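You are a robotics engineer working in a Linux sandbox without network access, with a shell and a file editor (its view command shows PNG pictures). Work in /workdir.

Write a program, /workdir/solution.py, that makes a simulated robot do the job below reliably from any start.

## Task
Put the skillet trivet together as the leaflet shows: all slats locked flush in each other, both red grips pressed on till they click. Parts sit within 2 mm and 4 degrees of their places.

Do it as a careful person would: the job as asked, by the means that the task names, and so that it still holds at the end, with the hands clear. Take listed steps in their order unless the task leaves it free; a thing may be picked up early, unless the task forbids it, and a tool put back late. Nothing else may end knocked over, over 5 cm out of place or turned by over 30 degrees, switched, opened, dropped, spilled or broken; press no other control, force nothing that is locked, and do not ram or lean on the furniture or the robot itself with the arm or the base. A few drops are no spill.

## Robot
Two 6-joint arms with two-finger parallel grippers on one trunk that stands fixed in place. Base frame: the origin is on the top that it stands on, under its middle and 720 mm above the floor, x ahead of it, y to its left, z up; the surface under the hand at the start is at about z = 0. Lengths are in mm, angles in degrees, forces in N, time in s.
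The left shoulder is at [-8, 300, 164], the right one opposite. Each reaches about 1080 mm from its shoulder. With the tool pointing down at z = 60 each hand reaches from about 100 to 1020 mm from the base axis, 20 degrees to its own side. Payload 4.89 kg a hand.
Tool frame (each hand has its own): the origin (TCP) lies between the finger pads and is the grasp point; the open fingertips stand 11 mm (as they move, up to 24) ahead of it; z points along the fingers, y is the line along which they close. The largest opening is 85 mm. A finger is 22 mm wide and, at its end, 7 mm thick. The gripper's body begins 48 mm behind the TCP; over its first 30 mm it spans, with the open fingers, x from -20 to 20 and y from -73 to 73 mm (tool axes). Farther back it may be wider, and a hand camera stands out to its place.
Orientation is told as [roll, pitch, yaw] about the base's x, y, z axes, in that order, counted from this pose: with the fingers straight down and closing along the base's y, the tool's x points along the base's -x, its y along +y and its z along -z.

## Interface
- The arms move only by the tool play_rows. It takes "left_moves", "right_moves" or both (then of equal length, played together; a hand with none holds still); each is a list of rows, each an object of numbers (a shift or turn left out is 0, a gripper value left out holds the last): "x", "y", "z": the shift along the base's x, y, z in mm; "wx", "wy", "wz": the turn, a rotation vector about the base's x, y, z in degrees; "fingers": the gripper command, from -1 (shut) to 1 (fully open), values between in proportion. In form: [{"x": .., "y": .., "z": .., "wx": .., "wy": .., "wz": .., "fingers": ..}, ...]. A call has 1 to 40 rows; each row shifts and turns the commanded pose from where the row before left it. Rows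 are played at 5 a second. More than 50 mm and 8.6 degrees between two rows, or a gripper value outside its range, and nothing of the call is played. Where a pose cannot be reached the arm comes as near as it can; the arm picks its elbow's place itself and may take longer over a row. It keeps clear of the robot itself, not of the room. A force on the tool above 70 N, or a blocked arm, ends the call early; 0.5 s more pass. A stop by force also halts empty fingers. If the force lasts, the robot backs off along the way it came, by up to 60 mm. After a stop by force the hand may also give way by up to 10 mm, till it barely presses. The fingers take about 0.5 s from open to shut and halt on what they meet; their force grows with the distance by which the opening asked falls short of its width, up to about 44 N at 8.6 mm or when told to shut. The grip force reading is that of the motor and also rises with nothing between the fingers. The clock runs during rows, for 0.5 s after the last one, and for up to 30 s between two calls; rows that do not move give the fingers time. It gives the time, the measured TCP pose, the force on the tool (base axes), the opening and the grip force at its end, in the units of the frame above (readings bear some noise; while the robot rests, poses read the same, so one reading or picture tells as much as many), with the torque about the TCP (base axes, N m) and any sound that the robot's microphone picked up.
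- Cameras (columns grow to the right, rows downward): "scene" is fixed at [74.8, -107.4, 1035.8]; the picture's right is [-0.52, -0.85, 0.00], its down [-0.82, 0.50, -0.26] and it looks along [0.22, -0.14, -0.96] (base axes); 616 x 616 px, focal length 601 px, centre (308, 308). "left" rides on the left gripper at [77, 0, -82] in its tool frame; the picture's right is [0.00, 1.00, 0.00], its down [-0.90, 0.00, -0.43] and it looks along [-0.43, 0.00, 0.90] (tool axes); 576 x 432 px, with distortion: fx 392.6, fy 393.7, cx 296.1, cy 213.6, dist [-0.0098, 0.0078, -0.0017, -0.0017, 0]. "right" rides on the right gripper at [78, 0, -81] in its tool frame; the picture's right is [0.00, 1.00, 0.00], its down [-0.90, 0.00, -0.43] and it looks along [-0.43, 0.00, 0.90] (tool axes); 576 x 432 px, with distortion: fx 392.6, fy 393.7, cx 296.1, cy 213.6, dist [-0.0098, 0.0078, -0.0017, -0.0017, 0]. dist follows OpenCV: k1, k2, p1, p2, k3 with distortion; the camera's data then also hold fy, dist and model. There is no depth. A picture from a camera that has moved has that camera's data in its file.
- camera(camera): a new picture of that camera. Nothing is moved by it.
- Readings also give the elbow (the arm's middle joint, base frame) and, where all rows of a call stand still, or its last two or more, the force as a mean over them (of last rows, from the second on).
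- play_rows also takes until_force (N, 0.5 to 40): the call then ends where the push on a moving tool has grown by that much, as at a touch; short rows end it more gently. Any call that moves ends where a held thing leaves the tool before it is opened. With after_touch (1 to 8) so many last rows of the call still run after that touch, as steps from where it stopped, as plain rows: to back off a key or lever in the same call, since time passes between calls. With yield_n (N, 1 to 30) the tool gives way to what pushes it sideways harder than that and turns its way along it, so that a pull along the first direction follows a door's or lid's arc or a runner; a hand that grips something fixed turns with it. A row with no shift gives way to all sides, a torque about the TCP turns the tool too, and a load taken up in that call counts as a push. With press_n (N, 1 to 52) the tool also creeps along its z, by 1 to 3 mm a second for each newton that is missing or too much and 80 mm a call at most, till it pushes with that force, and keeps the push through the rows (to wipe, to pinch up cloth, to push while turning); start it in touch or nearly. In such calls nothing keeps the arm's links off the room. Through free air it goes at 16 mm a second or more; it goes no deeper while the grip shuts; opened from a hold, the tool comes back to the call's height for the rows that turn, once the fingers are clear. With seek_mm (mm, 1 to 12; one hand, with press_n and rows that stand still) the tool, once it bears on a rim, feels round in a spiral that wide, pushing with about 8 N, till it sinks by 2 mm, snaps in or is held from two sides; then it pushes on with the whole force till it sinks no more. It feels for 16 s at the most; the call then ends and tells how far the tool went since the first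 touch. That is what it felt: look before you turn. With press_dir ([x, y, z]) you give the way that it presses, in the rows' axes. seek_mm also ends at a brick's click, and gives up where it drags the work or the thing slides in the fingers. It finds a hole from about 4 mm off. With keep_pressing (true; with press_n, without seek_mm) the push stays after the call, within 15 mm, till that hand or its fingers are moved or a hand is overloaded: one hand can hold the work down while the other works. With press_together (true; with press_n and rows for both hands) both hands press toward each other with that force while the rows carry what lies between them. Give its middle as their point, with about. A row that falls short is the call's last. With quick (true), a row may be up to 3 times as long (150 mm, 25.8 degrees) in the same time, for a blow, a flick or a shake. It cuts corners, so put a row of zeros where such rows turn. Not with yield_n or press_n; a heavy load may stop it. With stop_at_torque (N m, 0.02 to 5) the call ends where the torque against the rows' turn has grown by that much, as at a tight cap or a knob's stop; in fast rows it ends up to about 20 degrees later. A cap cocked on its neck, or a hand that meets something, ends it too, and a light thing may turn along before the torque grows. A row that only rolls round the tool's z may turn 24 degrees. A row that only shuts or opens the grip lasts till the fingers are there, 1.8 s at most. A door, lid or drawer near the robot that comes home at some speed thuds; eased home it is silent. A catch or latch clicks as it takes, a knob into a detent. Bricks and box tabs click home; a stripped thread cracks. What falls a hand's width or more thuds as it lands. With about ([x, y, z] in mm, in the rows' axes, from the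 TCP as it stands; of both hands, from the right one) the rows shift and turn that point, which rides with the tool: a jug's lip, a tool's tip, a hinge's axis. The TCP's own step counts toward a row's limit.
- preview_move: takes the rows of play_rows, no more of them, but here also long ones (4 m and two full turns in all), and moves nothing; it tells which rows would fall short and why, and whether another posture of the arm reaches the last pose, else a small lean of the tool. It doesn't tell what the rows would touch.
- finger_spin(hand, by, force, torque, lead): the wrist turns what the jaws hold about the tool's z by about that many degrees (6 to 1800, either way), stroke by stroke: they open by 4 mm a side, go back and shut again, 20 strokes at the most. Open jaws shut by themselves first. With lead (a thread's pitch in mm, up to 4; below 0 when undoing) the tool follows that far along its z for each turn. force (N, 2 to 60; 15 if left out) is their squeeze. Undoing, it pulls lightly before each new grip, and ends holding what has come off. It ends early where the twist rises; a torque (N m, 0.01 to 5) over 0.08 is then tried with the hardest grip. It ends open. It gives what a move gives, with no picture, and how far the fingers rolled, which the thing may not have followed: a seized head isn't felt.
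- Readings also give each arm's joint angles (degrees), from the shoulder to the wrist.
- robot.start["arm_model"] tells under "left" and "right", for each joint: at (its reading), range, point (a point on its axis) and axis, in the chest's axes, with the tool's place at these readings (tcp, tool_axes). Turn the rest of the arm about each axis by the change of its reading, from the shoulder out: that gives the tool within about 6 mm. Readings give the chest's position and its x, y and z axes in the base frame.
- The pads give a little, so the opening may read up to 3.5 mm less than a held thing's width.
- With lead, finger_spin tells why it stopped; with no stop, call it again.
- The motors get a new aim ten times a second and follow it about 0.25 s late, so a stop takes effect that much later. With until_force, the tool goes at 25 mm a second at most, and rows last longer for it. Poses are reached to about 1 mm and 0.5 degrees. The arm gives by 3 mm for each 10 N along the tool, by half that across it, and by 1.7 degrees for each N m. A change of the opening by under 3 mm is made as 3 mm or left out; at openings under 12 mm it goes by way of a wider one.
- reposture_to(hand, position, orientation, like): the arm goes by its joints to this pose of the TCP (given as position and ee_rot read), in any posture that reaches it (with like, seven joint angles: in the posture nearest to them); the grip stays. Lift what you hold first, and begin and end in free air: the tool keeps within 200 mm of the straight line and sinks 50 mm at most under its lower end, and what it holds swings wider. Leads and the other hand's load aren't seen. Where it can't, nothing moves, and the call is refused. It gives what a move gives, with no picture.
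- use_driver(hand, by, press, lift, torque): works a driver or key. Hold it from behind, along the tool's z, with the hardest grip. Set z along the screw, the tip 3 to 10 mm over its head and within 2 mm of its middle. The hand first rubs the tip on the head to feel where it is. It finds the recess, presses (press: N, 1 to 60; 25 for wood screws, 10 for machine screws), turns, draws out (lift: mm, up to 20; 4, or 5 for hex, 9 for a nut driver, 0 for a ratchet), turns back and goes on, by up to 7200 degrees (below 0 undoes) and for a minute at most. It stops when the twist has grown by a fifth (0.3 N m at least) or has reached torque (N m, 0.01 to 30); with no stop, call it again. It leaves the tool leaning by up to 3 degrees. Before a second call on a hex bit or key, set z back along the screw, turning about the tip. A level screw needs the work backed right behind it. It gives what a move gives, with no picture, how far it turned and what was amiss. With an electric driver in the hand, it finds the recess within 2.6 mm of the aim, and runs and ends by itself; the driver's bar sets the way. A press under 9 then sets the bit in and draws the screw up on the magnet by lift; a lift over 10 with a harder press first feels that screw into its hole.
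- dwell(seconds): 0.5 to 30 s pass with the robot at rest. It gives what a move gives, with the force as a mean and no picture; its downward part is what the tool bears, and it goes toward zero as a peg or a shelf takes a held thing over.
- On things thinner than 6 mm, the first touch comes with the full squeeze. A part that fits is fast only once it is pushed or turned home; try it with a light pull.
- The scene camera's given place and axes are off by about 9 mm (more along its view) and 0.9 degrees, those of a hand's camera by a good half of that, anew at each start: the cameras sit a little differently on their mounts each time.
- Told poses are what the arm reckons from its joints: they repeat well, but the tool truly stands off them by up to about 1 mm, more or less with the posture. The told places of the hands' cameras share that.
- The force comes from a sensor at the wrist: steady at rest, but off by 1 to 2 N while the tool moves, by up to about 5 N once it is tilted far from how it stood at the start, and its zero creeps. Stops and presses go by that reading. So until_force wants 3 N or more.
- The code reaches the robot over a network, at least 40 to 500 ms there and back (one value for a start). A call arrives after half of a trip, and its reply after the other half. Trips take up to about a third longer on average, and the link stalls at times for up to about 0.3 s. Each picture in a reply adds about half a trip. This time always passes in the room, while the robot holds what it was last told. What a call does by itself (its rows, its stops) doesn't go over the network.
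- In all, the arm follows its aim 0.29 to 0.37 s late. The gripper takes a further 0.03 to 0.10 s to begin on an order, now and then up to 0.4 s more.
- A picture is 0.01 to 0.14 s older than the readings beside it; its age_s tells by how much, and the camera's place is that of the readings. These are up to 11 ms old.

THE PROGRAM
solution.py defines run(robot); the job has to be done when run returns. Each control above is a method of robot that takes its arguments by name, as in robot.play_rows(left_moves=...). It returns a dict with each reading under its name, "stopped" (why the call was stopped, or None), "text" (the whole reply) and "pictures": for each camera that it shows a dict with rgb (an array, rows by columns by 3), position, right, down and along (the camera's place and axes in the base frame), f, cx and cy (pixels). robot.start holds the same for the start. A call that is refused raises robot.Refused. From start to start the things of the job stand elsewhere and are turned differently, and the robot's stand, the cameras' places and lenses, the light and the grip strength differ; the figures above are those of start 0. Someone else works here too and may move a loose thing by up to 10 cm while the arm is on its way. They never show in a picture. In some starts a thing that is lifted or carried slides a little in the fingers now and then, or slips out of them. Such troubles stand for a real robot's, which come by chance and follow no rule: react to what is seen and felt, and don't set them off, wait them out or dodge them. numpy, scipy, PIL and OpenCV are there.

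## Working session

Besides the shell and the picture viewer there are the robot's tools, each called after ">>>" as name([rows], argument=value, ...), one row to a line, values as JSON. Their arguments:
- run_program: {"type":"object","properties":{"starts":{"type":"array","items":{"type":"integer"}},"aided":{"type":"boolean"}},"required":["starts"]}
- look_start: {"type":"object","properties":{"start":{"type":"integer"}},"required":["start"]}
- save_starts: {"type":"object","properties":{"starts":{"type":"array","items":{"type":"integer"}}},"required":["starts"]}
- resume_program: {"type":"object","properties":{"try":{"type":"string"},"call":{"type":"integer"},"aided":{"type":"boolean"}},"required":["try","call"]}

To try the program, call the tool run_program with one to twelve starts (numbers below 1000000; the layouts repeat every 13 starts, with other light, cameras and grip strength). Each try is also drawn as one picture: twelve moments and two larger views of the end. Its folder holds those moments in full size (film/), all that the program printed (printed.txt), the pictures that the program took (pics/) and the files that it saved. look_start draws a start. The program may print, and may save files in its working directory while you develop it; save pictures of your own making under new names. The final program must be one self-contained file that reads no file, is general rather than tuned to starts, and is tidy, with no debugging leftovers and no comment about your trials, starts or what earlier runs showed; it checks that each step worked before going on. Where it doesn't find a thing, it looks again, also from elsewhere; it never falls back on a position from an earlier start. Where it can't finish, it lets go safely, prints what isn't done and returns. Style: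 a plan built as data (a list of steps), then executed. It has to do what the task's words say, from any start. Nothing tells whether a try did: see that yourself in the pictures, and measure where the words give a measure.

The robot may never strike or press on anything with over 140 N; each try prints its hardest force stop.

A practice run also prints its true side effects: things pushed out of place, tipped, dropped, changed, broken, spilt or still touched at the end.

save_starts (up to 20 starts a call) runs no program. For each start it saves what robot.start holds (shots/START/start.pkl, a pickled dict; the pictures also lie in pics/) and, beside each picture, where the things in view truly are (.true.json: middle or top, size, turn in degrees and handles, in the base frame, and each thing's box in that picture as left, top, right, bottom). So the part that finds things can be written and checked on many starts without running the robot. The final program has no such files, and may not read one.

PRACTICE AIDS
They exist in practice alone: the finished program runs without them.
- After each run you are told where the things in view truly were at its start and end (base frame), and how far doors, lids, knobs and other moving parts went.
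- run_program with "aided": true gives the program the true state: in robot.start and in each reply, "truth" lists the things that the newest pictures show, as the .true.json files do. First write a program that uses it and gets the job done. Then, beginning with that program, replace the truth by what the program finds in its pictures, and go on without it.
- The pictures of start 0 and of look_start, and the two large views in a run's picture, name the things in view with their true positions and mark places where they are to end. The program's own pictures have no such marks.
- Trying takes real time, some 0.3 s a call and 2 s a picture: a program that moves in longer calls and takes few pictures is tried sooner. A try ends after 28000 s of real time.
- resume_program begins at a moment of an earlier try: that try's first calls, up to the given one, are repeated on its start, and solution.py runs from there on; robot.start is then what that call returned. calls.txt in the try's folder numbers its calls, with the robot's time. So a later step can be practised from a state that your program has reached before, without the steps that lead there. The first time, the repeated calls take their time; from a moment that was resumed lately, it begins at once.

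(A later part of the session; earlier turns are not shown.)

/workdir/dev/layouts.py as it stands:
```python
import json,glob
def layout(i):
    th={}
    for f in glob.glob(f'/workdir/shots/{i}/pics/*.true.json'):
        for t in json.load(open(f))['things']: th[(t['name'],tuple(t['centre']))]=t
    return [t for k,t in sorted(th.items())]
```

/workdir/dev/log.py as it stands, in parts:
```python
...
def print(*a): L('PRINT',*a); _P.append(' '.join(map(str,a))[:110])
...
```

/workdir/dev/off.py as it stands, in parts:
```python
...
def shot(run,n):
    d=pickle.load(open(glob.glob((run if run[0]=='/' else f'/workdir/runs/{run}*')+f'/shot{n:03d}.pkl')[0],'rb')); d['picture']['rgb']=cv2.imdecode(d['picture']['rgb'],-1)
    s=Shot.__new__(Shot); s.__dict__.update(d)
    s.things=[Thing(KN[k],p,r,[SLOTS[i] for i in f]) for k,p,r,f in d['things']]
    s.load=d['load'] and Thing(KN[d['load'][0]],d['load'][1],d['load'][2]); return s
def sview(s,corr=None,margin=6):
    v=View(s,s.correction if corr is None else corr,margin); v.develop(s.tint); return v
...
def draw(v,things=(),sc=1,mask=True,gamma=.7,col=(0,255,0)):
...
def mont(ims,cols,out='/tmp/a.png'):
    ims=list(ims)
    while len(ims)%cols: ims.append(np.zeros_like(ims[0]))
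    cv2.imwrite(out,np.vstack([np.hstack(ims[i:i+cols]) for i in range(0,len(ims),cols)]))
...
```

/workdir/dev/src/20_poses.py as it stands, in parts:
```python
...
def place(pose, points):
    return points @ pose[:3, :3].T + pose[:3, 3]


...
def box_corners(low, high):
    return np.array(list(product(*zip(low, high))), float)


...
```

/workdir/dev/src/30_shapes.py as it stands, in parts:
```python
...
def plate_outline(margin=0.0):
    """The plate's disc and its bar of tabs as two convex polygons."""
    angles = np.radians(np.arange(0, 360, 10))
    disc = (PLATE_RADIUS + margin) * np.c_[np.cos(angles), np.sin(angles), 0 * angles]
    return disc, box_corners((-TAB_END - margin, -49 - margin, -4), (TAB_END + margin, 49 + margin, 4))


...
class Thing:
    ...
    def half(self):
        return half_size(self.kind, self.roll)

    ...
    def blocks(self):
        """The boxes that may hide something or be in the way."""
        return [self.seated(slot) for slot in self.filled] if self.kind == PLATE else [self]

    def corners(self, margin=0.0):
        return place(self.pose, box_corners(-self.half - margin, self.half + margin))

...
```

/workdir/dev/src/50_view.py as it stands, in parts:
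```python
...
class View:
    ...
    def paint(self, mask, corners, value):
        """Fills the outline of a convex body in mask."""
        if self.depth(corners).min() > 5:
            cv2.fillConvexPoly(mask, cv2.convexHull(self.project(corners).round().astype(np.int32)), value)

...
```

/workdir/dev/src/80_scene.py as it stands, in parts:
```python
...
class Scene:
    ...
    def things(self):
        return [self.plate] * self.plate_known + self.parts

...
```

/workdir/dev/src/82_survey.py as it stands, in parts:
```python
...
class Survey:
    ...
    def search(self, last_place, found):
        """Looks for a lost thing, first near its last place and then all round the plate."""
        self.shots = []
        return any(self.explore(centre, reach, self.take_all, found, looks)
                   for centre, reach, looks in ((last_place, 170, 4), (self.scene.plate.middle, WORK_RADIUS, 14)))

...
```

View /tmp/a.png

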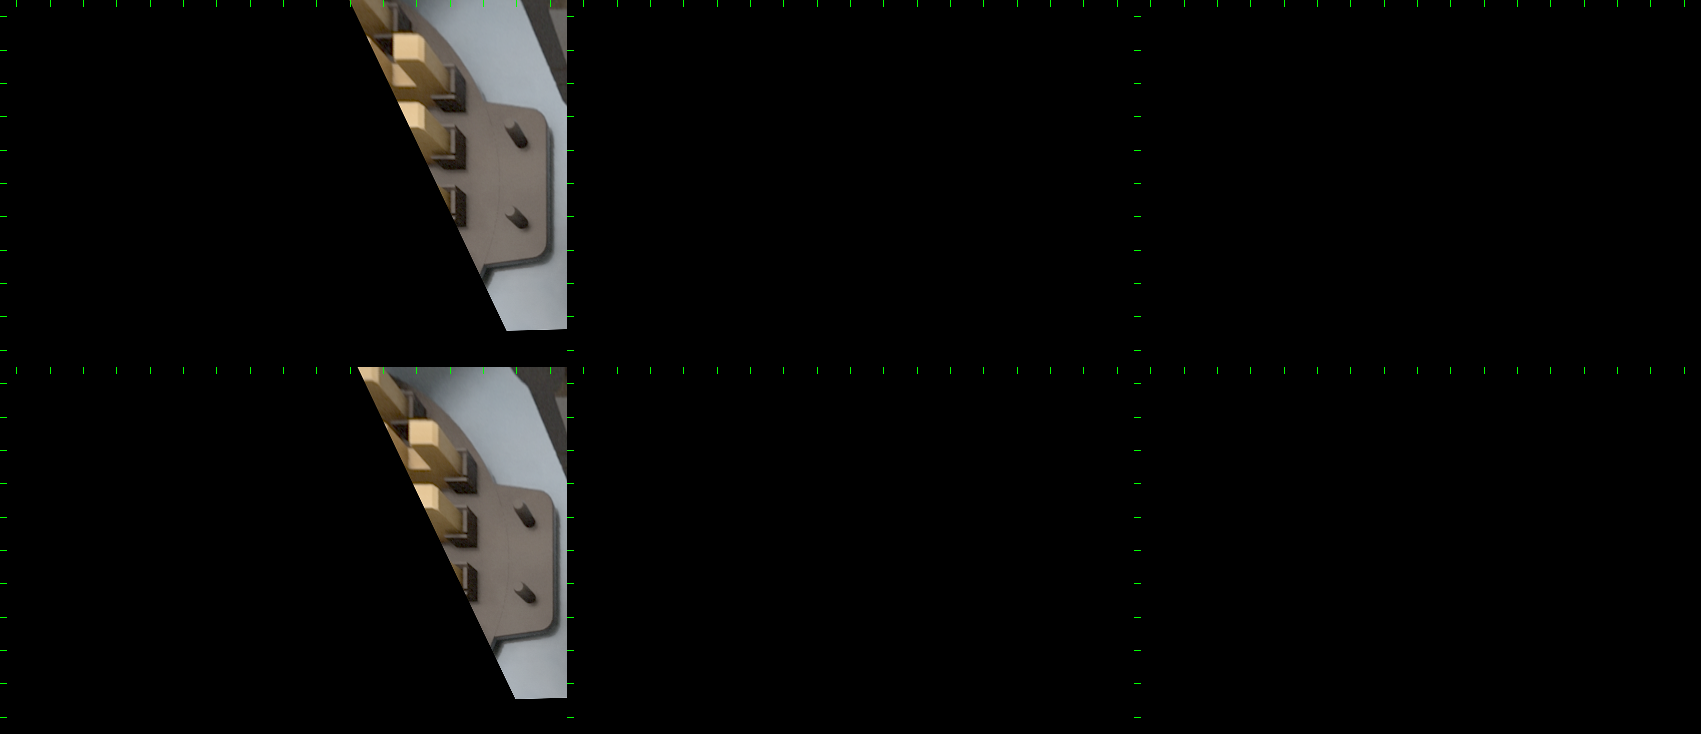

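```bash
cd /workdir && cat > /tmp/t.py <<'E'
exec(open('/workdir/dev/off.py').read())
import re
ims=[]
for st in (0,1,2,6,7,8,10,11,12):
    L=open(f'/workdir/runs/012_start{st}/log.txt').read().split('\n'); i=[k for k,l in enumerate(L) if 'CHECK 9 ' in l][0]
    n=[int(re.search(r'SHOT (\d+)',l).group(1)) for l in L[:i] if 'SHOT' in l][-1]
    s=shot(f'012_start{st}',n); v=sview(s); pl=s.things[0]
    m=np.zeros_like(v.clear); v.paint(m,place(pl.pose,plate_outline(-4)[0]),1)
    for b in pl.blocks(): v.paint(m,b.corners(3),0)
    m*=v.clear
    d=np.zeros_like(m)
    for b in pl.blocks():
        if b.kind.colour=='dark': v.paint(d,place(b.pose,box_corners((-b.half[0]+3,-4,10),(b.half[0]-3,4,11))),1)
    d*=v.clear
    print(st,'plate warmth',np.percentile(v.warmth[m>0],[5,50,95]),'yellow',np.percentile(v.yellow[m>0],[5,50,95]),'| dark',np.percentile(v.warmth[d>0],[5,50,95]),np.percentile(v.yellow[d>0],[5,50,95]))
    thr=np.median(v.warmth[m>0])+.15
    c=np.zeros(v.rgb.shape,'u1'); w=v.warmth>thr
    c[w&(v.yellow>.068)]=(0,255,255); c[w&(v.yellow<=.068)]=(0,80,160); c[w&(v.yellow<-.13)]=(0,0,255); c[v.table>0]=(200,120,60)
    ims+= [cv2.resize(np.hstack([draw(v,mask=False),c]),None,fx=.5,fy=.5,interpolation=cv2.INTER_AREA)]
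mont(ims,3)
E
OMP_NUM_THREADS=1 python3 /tmp/t.py
```

```text
0 plate warmth [0.39 0.45 0.55] yellow [-0.03  0.01  0.05] | dark [0.64 0.77 1.05] [-0.04 -0.02  0.01]Traceback (most recent call last):
  File "/tmp/t.py", line 15, in <module>
    print(st,'plate warmth',np.percentile(v.warmth[m>0],[5,50,95]),'yellow',np.percentile(v.yellow[m>0],[5,50,95]),'| dark',np.percentile(v.warmth[d>0],[5,50,95]),np.percentile(v.yellow[d>0],[5,50,95]))
                                                                                                                            ~~~~~~~~~~~~~^^^^^^^^^^^^^^^^^^^^^^^^^
    return _quantile_unchecked(
        a, q, axis, out, overwrite_input, method, keepdims, weights)
    return _ureduce(a,
                    func=_quantile_ureduce_func,
    ...<5 lines>...
                    overwrite_input=overwrite_input,
                    method=method)
    r = func(a, **kwargs)
    result = _quantile(arr,
                       quantiles=q,
    ...<2 lines>...
                       out=out,
                       weights=wgt)
    slices_having_nans = np.isnan(arr[-1, ...])
                                  ~~~^^^^^^^^^
IndexError: index -1 is out of bounds for axis 0 with size 0
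```

View /tmp/a.png

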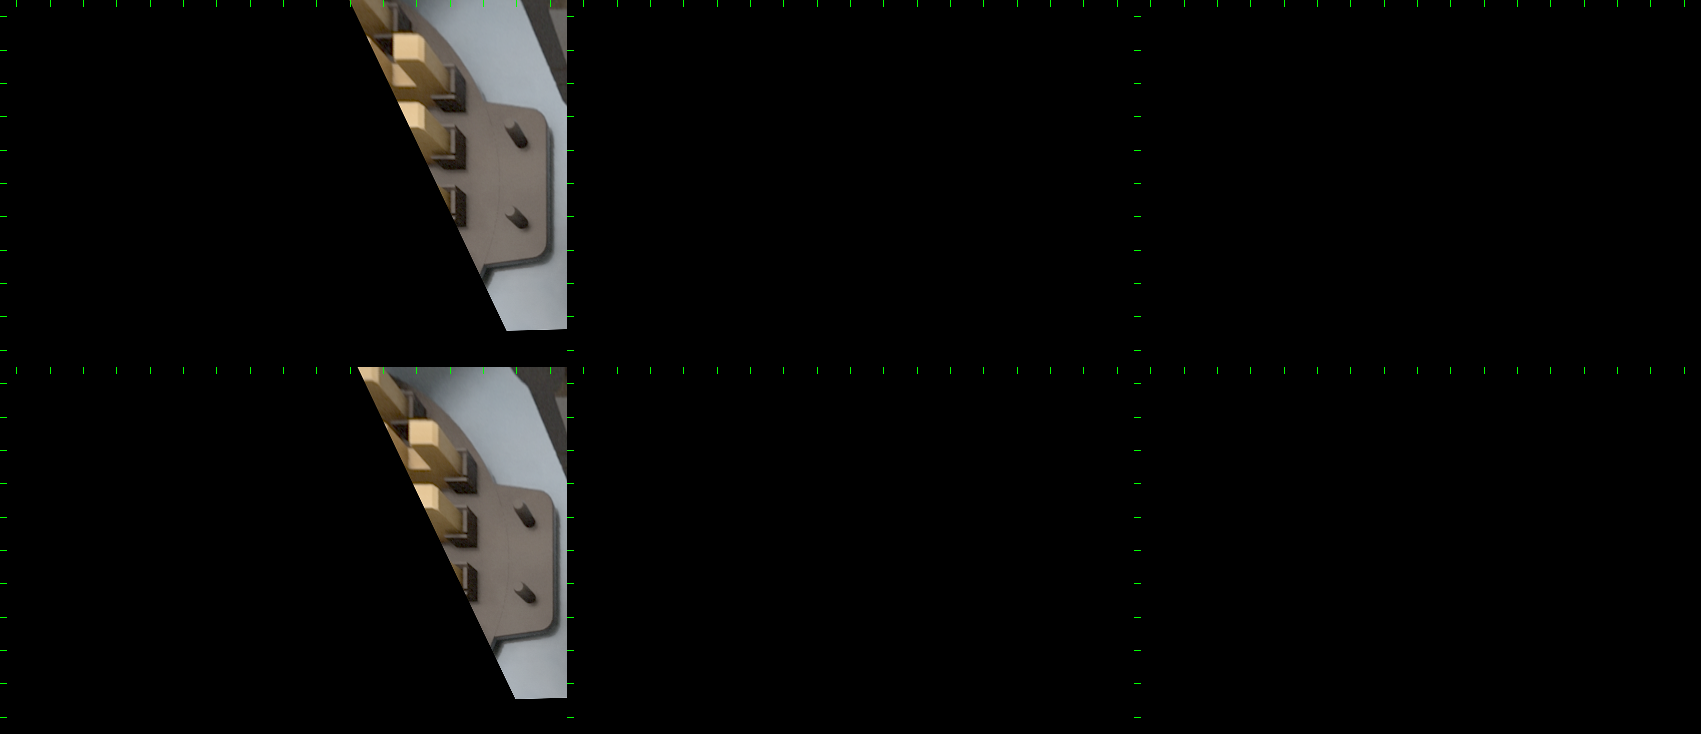

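```bash
cd /workdir && wc -l dev/src/*.py
```

```text
   57 dev/src/10_head.py
   84 dev/src/20_poses.py
  199 dev/src/30_shapes.py
   93 dev/src/40_body.py
  107 dev/src/50_view.py
  132 dev/src/60_fit.py
  154 dev/src/65_find.py
  100 dev/src/70_track.py
   82 dev/src/72_room.py
  134 dev/src/74_arm.py
  151 dev/src/76_planner.py
  121 dev/src/80_scene.py
  187 dev/src/82_survey.py
  165 dev/src/85_handling.py
  199 dev/src/90_job.py
   41 dev/src/99_run.py
 2006 total
```

```bash
cd /workdir/dev/src && cat 10_head.py 20_poses.py 30_shapes.py 40_body.py
```

```text
"""Puts the skillet trivet together with the two arms, guided by the hand cameras.

Lengths are in mm and forces in N; poses are 4 x 4 matrices in the base frame.
"""
from dataclasses import dataclass, field, replace
from functools import lru_cache
from itertools import islice, product

import cv2
import numpy as np
from scipy import ndimage
from scipy.spatial import ConvexHull
from scipy.spatial.distance import cdist
from scipy.spatial.transform import Rotation

# ---------------------------------------------------------------- the kit and the plan

PITCH = 34.0            # from one notch to the next
NOTCH = 12.4            # width of a notch
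CHAMFER = 0.6           # how far under its top a slat's eased cross edges seem to lie
PLATE_RADIUS = 130.0
PLATE_TOP = 8.0
TAB_END = 158.0         # from the plate's middle to the end of a tab
PEG_LINE = 143.0        # from the plate's middle to a pair of pegs
GRIP_ROUNDING = 4.0


@dataclass(frozen=True)
class Kind:
    name: str
    colour: str
    size: tuple


LONG_PALE = Kind("long pale slat", "pale", (212.0, 12.0, 22.0))
SHORT_PALE = Kind("short pale slat", "pale", (148.0, 12.0, 22.0))
LONG_DARK = Kind("long dark slat", "dark", (212.0, 12.0, 22.0))
SHORT_DARK = Kind("short dark slat", "dark", (148.0, 12.0, 22.0))
GRIP = Kind("red grip", "red", (80.0, 22.0, 20.0))
PLATE = Kind("plate", "grey", (2 * TAB_END, 2 * PLATE_RADIUS, PLATE_TOP))
PART_KINDS = (LONG_PALE, SHORT_PALE, LONG_DARK, SHORT_DARK, GRIP)


@dataclass(frozen=True)
class Slot:
    """A part's place on the plate, whose x runs from tab to tab."""
    kind: Kind
    x: float
    y: float
    yaw: float


INNER = [k * PITCH for k in (-1.5, -0.5, 0.5, 1.5)]
OUTER = [k * PITCH for k in (-2.5, 2.5)]
SLOTS = ([Slot(LONG_PALE, 0, y, 0) for y in INNER] + [Slot(SHORT_PALE, 0, y, 0) for y in OUTER]
         + [Slot(LONG_DARK, x, 0, 90) for x in INNER] + [Slot(SHORT_DARK, x, 0, 90) for x in OUTER]
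         + [Slot(GRIP, x, 0, 90) for x in (-PEG_LINE, PEG_LINE)])
# ---------------------------------------------------------------- poses

UP = np.array([0.0, 0.0, 1.0])
FINGERS_DOWN = np.diag([-1.0, 1.0, -1.0, 1.0])


def shift(x=0.0, y=0.0, z=0.0):
    pose = np.eye(4)
    pose[:3, 3] = x, y, z
    return pose


def turn(axes, degrees):
    pose = np.eye(4)
    pose[:3, :3] = Rotation.from_euler(axes, degrees, degrees=True).as_matrix()
    return pose


def level_pose(x, y, z, yaw):
    return shift(x, y, z) @ turn("z", yaw)


def tool_poses(positions, angles):
    """Tool poses (n, 4, 4) for positions and [roll, pitch, yaw] as the robot tells them."""
    poses = np.tile(np.eye(4), (len(positions), 1, 1))
    poses[:, :3, :3], poses[:, :3, 3] = Rotation.from_euler("xyz", angles, degrees=True).as_matrix(), positions
    return poses @ FINGERS_DOWN


def tool_angles(poses):
    return Rotation.from_matrix((poses @ FINGERS_DOWN)[..., :3, :3]).as_euler("xyz", degrees=True)


def twist_pose(twist):
    """The pose for a shift (mm) and a rotation vector (degrees)."""
    pose = shift(*twist[:3])
    pose[:3, :3] = Rotation.from_rotvec(twist[3:], degrees=True).as_matrix()
    return pose


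def pose_twist(pose):
    return np.r_[pose[:3, 3], Rotation.from_matrix(pose[:3, :3]).as_rotvec(degrees=True)]


def inverse(pose):
    return np.linalg.inv(pose)


def place(pose, points):
    return points @ pose[:3, :3].T + pose[:3, 3]


def place_each(poses, points):
    """The points (m, 3) in each of the poses (n, 4, 4)."""
    return points @ poses[:, :3, :3].transpose(0, 2, 1) + poses[:, None, :3, 3]


def heading(pose):
    return np.degrees(np.arctan2(pose[1, 0], pose[0, 0]))


def wrapped(degrees, period=360.0):
    return (degrees + period / 2) % period - period / 2


def norm(vectors):
    return np.linalg.norm(vectors, axis=-1)


def unit(vectors):
    return vectors / (norm(vectors)[..., None] + 1e-9)


def dot(a, b):
    return (a * b).sum(-1)


def box_corners(low, high):
    return np.array(list(product(*zip(low, high))), float)


def slot_pose(slot):
    """Where a seated part's middle lies, counted from the plate's middle."""
    return level_pose(slot.x, slot.y, (PLATE_TOP + slot.kind.size[2]) / 2, slot.yaw)
# ---------------------------------------------------------------- what the things look like

UPRIGHT, ON_SIDE, UPSIDE_DOWN = 0, 90, 180      # a part's roll about its length
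WARM, RIM, RED, TOOTH, CONTRAST = range(5)      # the picture channel that falls at an edge; the last may also rise


def half_size(kind, roll):
    length, width, height = kind.size
    return np.array([length, height, width] if roll == ON_SIDE else kind.size) / 2


@dataclass
class Edges:
    """Points on a thing's outline, each with its tangent and the way out of the thing."""
    points: np.ndarray
    tangents: np.ndarray
    outward: np.ndarray
    channel: np.ndarray
    weight: np.ndarray      # share of one independent reading
    end: np.ndarray         # -1 or 1 on the thing's two ends, else 0
    slack: np.ndarray       # mm by which shadows may blur the edge

    @staticmethod
    def along(points, outward, channel, readings, end=0, slack=0.0):
        count = len(points)
        outward = np.broadcast_to(np.asarray(outward, float), (count, 3))
        return Edges(points, unit(np.gradient(points, axis=0)), outward, np.full(count, channel),
                     np.full(count, readings / count), np.full(count, end), np.full(count, slack))

    @staticmethod
    def line(start, stop, outward, *rest):
        count = max(4, int(norm(np.subtract(stop, start)) / 3.5))
        return Edges.along(np.linspace(start, stop, count), outward, *rest)

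    @staticmethod
    def joined(pieces):
        return Edges(*(np.concatenate(column) for column in zip(*(vars(p).values() for p in pieces))))

    def only(self, keep):
        return Edges(*(column[keep] for column in vars(self).values()))

    def moved(self, pose):
        axes = pose[:3, :3].T
        return replace(self, points=place(pose, self.points), tangents=self.tangents @ axes, outward=self.outward @ axes)


def teeth(kind):
    """From where to where each tooth of a slat runs."""
    half = kind.size[0] / 2
    notches = [x for x in sorted(INNER + OUTER) if abs(x) < half]
    return list(zip([-half] + [x + NOTCH / 2 for x in notches], [x - NOTCH / 2 for x in notches] + [half]))


def notches_up(kind, roll):
    return (kind.colour, roll) in (("pale", UPRIGHT), ("dark", UPSIDE_DOWN))


@lru_cache(None)
def slat_edges(kind, roll, facing=0):
    """The edges of the faces that a slat turns upward, and the foot of the end (-1 or 1) that faces the camera."""
    half, side, top = half_size(kind, roll)
    lines = [((facing * half, -3, CHAMFER - top), (facing * half, 3, CHAMFER - top), (facing, 0, 0), WARM, 1, facing, 0.5)
             ] if facing else []
    if roll == ON_SIDE:
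        comb = -1 if kind.colour == "pale" else 1
        lines.append(((3 - half, -comb * side, top), (half - 3, -comb * side, top), (0, -comb, 0), WARM, 3))
        for a, b in teeth(kind):
            lines.append(((a + 3, comb * side, top), (b - 3, comb * side, top), (0, comb, 0), WARM, 0.5))
            for x, way in ((a, -1), (b, 1)):
                if abs(x) == half:
                    lines.append(((x, 3 - side, top), (x, side - 3, top), (way, 0, 0), WARM, 1, way))
                else:
                    lines.append(((x, comb * 3, top), (x, comb * 8, top), (way, 0, 0), WARM, 0.2))
            if b < half:
                lines.append(((b + 3, 0, top), (b + NOTCH - 3, 0, top), (0, comb, 0), WARM, 0.2))
    else:
        for a, b in teeth(kind) if notches_up(kind, roll) else [(-half, half)]:
            for way in (-1, 1):
                lines.append(((a + 3, way * side, top), (b - 3, way * side, top), (0, way, 0), WARM,
                              3 * (b - a) / (2 * half)))
            for x, way in ((a, -1), (b, 1)):
                reading = (WARM, 1, way, 0.3) if abs(x) == half else (TOOTH, 0.1)
                lines.append(((x, -3, top - CHAMFER), (x, 3, top - CHAMFER), (way, 0, 0), *reading))
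    return Edges.joined([Edges.line(*line) for line in lines])


def grip_edges(roll, eye):
    """The outline of the rounded grip as it is seen from eye, in the grip's own axes."""
    core = half_size(GRIP, roll) - GRIP_ROUNDING
    pieces = []
    for axis, first, second in ((0, 1, 2), (1, 0, 2), (2, 0, 1)):
        for a, b in product((-1, 1), repeat=2):
            middle = np.zeros(3)
            middle[[first, second]] = a * core[first], b * core[second]
            sight = eye - middle
            if (a * sight[first] > 0) == (b * sight[second] > 0):
                continue
            tangent = np.eye(3)[axis]
            outward = unit(np.cross(tangent, sight))
            outward *= np.sign(outward @ middle)
            middle += GRIP_ROUNDING * outward
            reach = tangent * (core[axis] - 1)
            readings, end = (2.5, 0) if axis == 0 else (1.0 if axis == 1 else 0.2, a)
            slack = 0.0 if axis != 2 and middle[2] > 0 else 3.0
            pieces.append(Edges.line(middle - reach, middle + reach, outward, RED, readings, end, slack))
    return Edges.joined(pieces)


@lru_cache(None)
def rim_edges():
    """The upper rim of the plate: two arcs and two slightly tapered tabs."""
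    top, end = PLATE_TOP / 2 - 0.4, TAB_END - 0.5
    angles = np.radians(np.arange(25, 156, 1.5))
    radial = np.c_[np.cos(angles), np.sin(angles), 0 * angles]
    pieces = []
    for way in (-1, 1):
        pieces.append(Edges.along(way * PLATE_RADIUS * radial + top * UP, way * radial, RIM, 8))
        pieces.append(Edges.line((way * end, -34, top), (way * end, 34, top), (way, 0, 0), RIM, 2.5, way))
        for side in (-1, 1):
            pieces.append(Edges.line((way * 126, side * 48.2, top), (way * 147, side * 45.2, top),
                                     (way * 0.14, side, 0), RIM, 1, way))
    return Edges.joined(pieces)


def plate_outline(margin=0.0):
    """The plate's disc and its bar of tabs as two convex polygons."""
    angles = np.radians(np.arange(0, 360, 10))
    disc = (PLATE_RADIUS + margin) * np.c_[np.cos(angles), np.sin(angles), 0 * angles]
    return disc, box_corners((-TAB_END - margin, -49 - margin, -4), (TAB_END + margin, 49 + margin, 4))


@dataclass(eq=False)
class Thing:
    """A part or the plate; its pose has x along its length and z up."""
    kind: Kind
    pose: np.ndarray
    roll: int = UPRIGHT
    filled: list = field(default_factory=list)      # the plate's slots that hold a part

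    @property
    def half(self):
        return half_size(self.kind, self.roll)

    @property
    def middle(self):
        return self.pose[:3, 3]

    def at(self, pose):
        return Thing(self.kind, pose, self.roll, self.filled)

    def seated(self, slot):
        return Thing(slot.kind, self.pose @ slot_pose(slot))

    def blocks(self):
        """The boxes that may hide something or be in the way."""
        return [self.seated(slot) for slot in self.filled] if self.kind == PLATE else [self]

    def corners(self, margin=0.0):
        return place(self.pose, box_corners(-self.half - margin, self.half + margin))

    def top(self):
        """Points spread over the thing's upper face, well inside its outline."""
        if self.kind == PLATE:
            return place(self.pose, np.concatenate([share * plate_outline()[0] for share in (0.55, 0.9)]))
        along = np.linspace(4 - self.half[0], self.half[0] - 4, 21)
        return place(self.pose, np.c_[along, 0 * along, 0 * along + self.half[2]])

    def overlaps(self, other):
        return np.mean(self.distance(other.top()) < 3) > 0.25

    def distance(self, points):
        """Signed distance of points from the thing's box."""
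        beyond = np.abs(place(inverse(self.pose), points)) - self.half
        return norm(np.maximum(beyond, 0)) + np.minimum(beyond.max(-1), 0)

    def hides(self, eye, points):
        """Which of the points lie behind the thing's box, seen from eye."""
        into = inverse(self.pose)
        start, ray = place(into, points), place(into, eye) - place(into, points)
        ray = np.where(np.abs(ray) < 1e-6, 1e-6, ray)
        a, b = (-self.half - start) / ray, (self.half - start) / ray
        return np.maximum(np.minimum(a, b).max(-1), 0) < np.minimum(np.maximum(a, b).min(-1), 1)

    def edges(self, eye):
        """The edges that a camera at eye can measure, in the base frame."""
        own_eye = place(inverse(self.pose), eye)
        if self.kind == GRIP:
            return grip_edges(self.roll, own_eye).moved(self.pose)
        if self.kind != PLATE:
            facing = int(np.sign(own_eye[0])) if abs(own_eye[0]) > self.half[0] + 0.08 * own_eye[2] else 0
            edges = slat_edges(self.kind, self.roll, facing).moved(self.pose)
            among_pale = self.kind.colour == "dark" and self.middle[2] > self.half[2] + PLATE_TOP / 2
            return replace(edges, channel=np.full_like(edges.channel, CONTRAST)) if among_pale else edges
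        rim = rim_edges()
        wall_shows = dot(unit(own_eye - rim.points), rim.outward) > 0
        rim = replace(rim, points=rim.points - np.outer(wall_shows, PLATE_TOP * UP), slack=1.5 * wall_shows)
        slats = [slat_edges(slot.kind, UPRIGHT).moved(slot_pose(slot))
                 for slot in self.filled if slot.kind.colour == "pale"]
        return Edges.joined([rim] + slats).moved(self.pose)
# ---------------------------------------------------------------- the robot's own shape

UPPER_ARM, FOREARM, WRIST_OFFSET, WRIST_LINK, TOOL_LENGTH = 425.0, 392.0, 134.0, 100.0, 242.0
JOINT_LOW = np.array([-165.0, -90.0, 14.0, -62.0, 20.0, -170.0])
JOINT_HIGH = np.array([165.0, 108.0, 157.0, 268.0, 160.0, 170.0])
FULLY_OPEN = 85.0


def finger_reach(gap):
    """How far the fingertips stand ahead of the TCP."""
    return np.sqrt(57.5 ** 2 - (gap / 2 - 5.6) ** 2) - 33.3


def finger_boxes(gap):
    """Corners of the boxes that hold the fingers and their links, in the tool frame."""
    tip, inner = finger_reach(gap), gap / 2
    pad = box_corners((-11, inner, tip - 40), (11, inner + 8, tip))
    joint = box_corners((-10, inner + 2, tip - 56), (10, inner + 14, tip - 42))
    back = np.r_[joint, box_corners((-8, inner + 6, tip - 14), (8, inner + 13, tip - 12))]
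    links = np.r_[joint, box_corners((-10, inner + 14, tip - 58), (10, inner + 32, tip - 45)),
                  box_corners((-16, 0, -90), (16, 64, -76))]
    return [box * (1, way, 1) for box in (pad, back, links) for way in (-1, 1)]


@lru_cache(64)
def hand_spheres(gap):
    """Rows of (x, y, z, radius) in the tool frame that fill the fingers, the gripper and its camera."""
    tip, inner = finger_reach(gap), gap / 2
    finger = [(x, inner + 3.6, tip - z, 3.6) for x in (-7.5, 7.5) for z in (3.6, 14)]
    finger += [(0, inner + 7, tip - 26, 11), (0, inner + 17, tip - 47, 18), (0, 50, -76, 21), (0, 24, -70, 26)]
    body = [(0, 0, -105, 42), (0, 0, -145, 42), (80, 0, -95, 32), (50, 0, -125, 30)]
    return np.array([(x, way * y, z, r) for x, y, z, r in finger for way in (-1, 1)] + body)


def segment_distance(points, start, stop):
    """Distances of points (n, m, 3) from one segment (n, 3) for each n."""
    along = (stop - start)[:, None]
    offset = points - start[:, None]
    return norm(offset - np.clip(dot(offset, along) / dot(along, along), 0, 1)[..., None] * along)


class Linkage:
    """The joint angles and the links of one arm for a batch of tool poses."""

    def __init__(self, shoulder, tools):
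        mirror = np.array([1.0, -np.sign(shoulder[1]), 1.0])
        shoulder = shoulder * mirror
        across, ahead = tools[:, :3, 0] * mirror, tools[:, :3, 2] * mirror
        wrist = tools[:, :3, 3] * mirror - TOOL_LENGTH * ahead
        reach = wrist - shoulder
        radius = norm(reach[:, :2])
        swing = np.arctan2(reach[:, 1], reach[:, 0]) - np.arcsin(WRIST_OFFSET / np.maximum(radius, WRIST_OFFSET))
        out = np.c_[np.cos(swing), np.sin(swing), 0 * swing]
        side = np.cross(UP, out)
        link = unit(np.cross(ahead, side))
        r, z = dot(reach - WRIST_LINK * link, out), (reach - WRIST_LINK * link)[:, 2]
        cosine = np.clip((r * r + z * z - UPPER_ARM ** 2 - FOREARM ** 2) / (2 * UPPER_ARM * FOREARM), -1, 1)
        bend = np.arccos(cosine)
        lean = np.arctan2(r, z) - np.arctan2(FOREARM * np.sin(bend), UPPER_ARM + FOREARM * cosine)
        pitch = np.degrees(lean + bend - np.arctan2(dot(link, out), link[:, 2])) + 90
        spin = np.arctan2(dot(across, np.cross(link, ahead)), -dot(across, link))
        self.angles = np.c_[wrapped(np.degrees(swing)), np.degrees(lean), np.degrees(bend), wrapped(pitch - 103) + 103,
                            np.degrees(np.arccos(np.clip(dot(ahead, side), -1, 1))), np.degrees(spin)]
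        self.slack = np.minimum(np.minimum(self.angles - JOINT_LOW, JOINT_HIGH - self.angles).min(1),
                                radius - WRIST_OFFSET - 25)

        axis = np.broadcast_to(shoulder, wrist.shape)
        upper = out * np.sin(lean)[:, None] + UP * np.cos(lean)[:, None]
        root, elbow = axis + 138 * side, axis + 7 * side + UPPER_ARM * upper
        middle = wrist - WRIST_LINK * link
        first = middle - 127 * side
        capsules = {"foot": (axis - 164 * UP, axis - 120 * UP, 76), "column": (axis - 100 * UP, axis + 20 * UP, 60),
                    "shoulder": (root - 100 * side, root + 20 * side, 60), "upper": (root, root + 400 * upper, 52),
                    "elbow": (elbow - 10 * side, elbow + 140 * side, 60), "forearm": (elbow, first, 42),
                    "wrist 1": (first - 20 * side, first + 120 * side, 42),
                    "wrist 2": (middle - 10 * link, middle + 110 * link, 42),
                    "wrist 3": (wrist - 20 * ahead, wrist + 60 * ahead, 42)}
        self.capsules = {name: (a * mirror, b * mirror, r) for name, (a, b, r) in capsules.items()}

    def spheres(self, names=None):
        """Centres (n, m, 3) and radii (m) that fill the named links."""
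        centres, radii = [], []
        for name in names or self.capsules:
            start, stop, radius = self.capsules[name]
            count = 2 + int(norm(stop[0] - start[0]) / 60)
            centres.append(np.linspace(start, stop, count, axis=1))
            radii += [radius] * count
        return np.concatenate(centres, 1), np.array(radii, float)

    def clearance(self, centres, radii, names=None):
        """The least gap between spheres (n, m, 3) and the named links."""
        return np.min([(segment_distance(centres, start, stop) - radii - radius).min(1)
                       for start, stop, radius in map(self.capsules.get, names or self.capsules)], axis=0)
```

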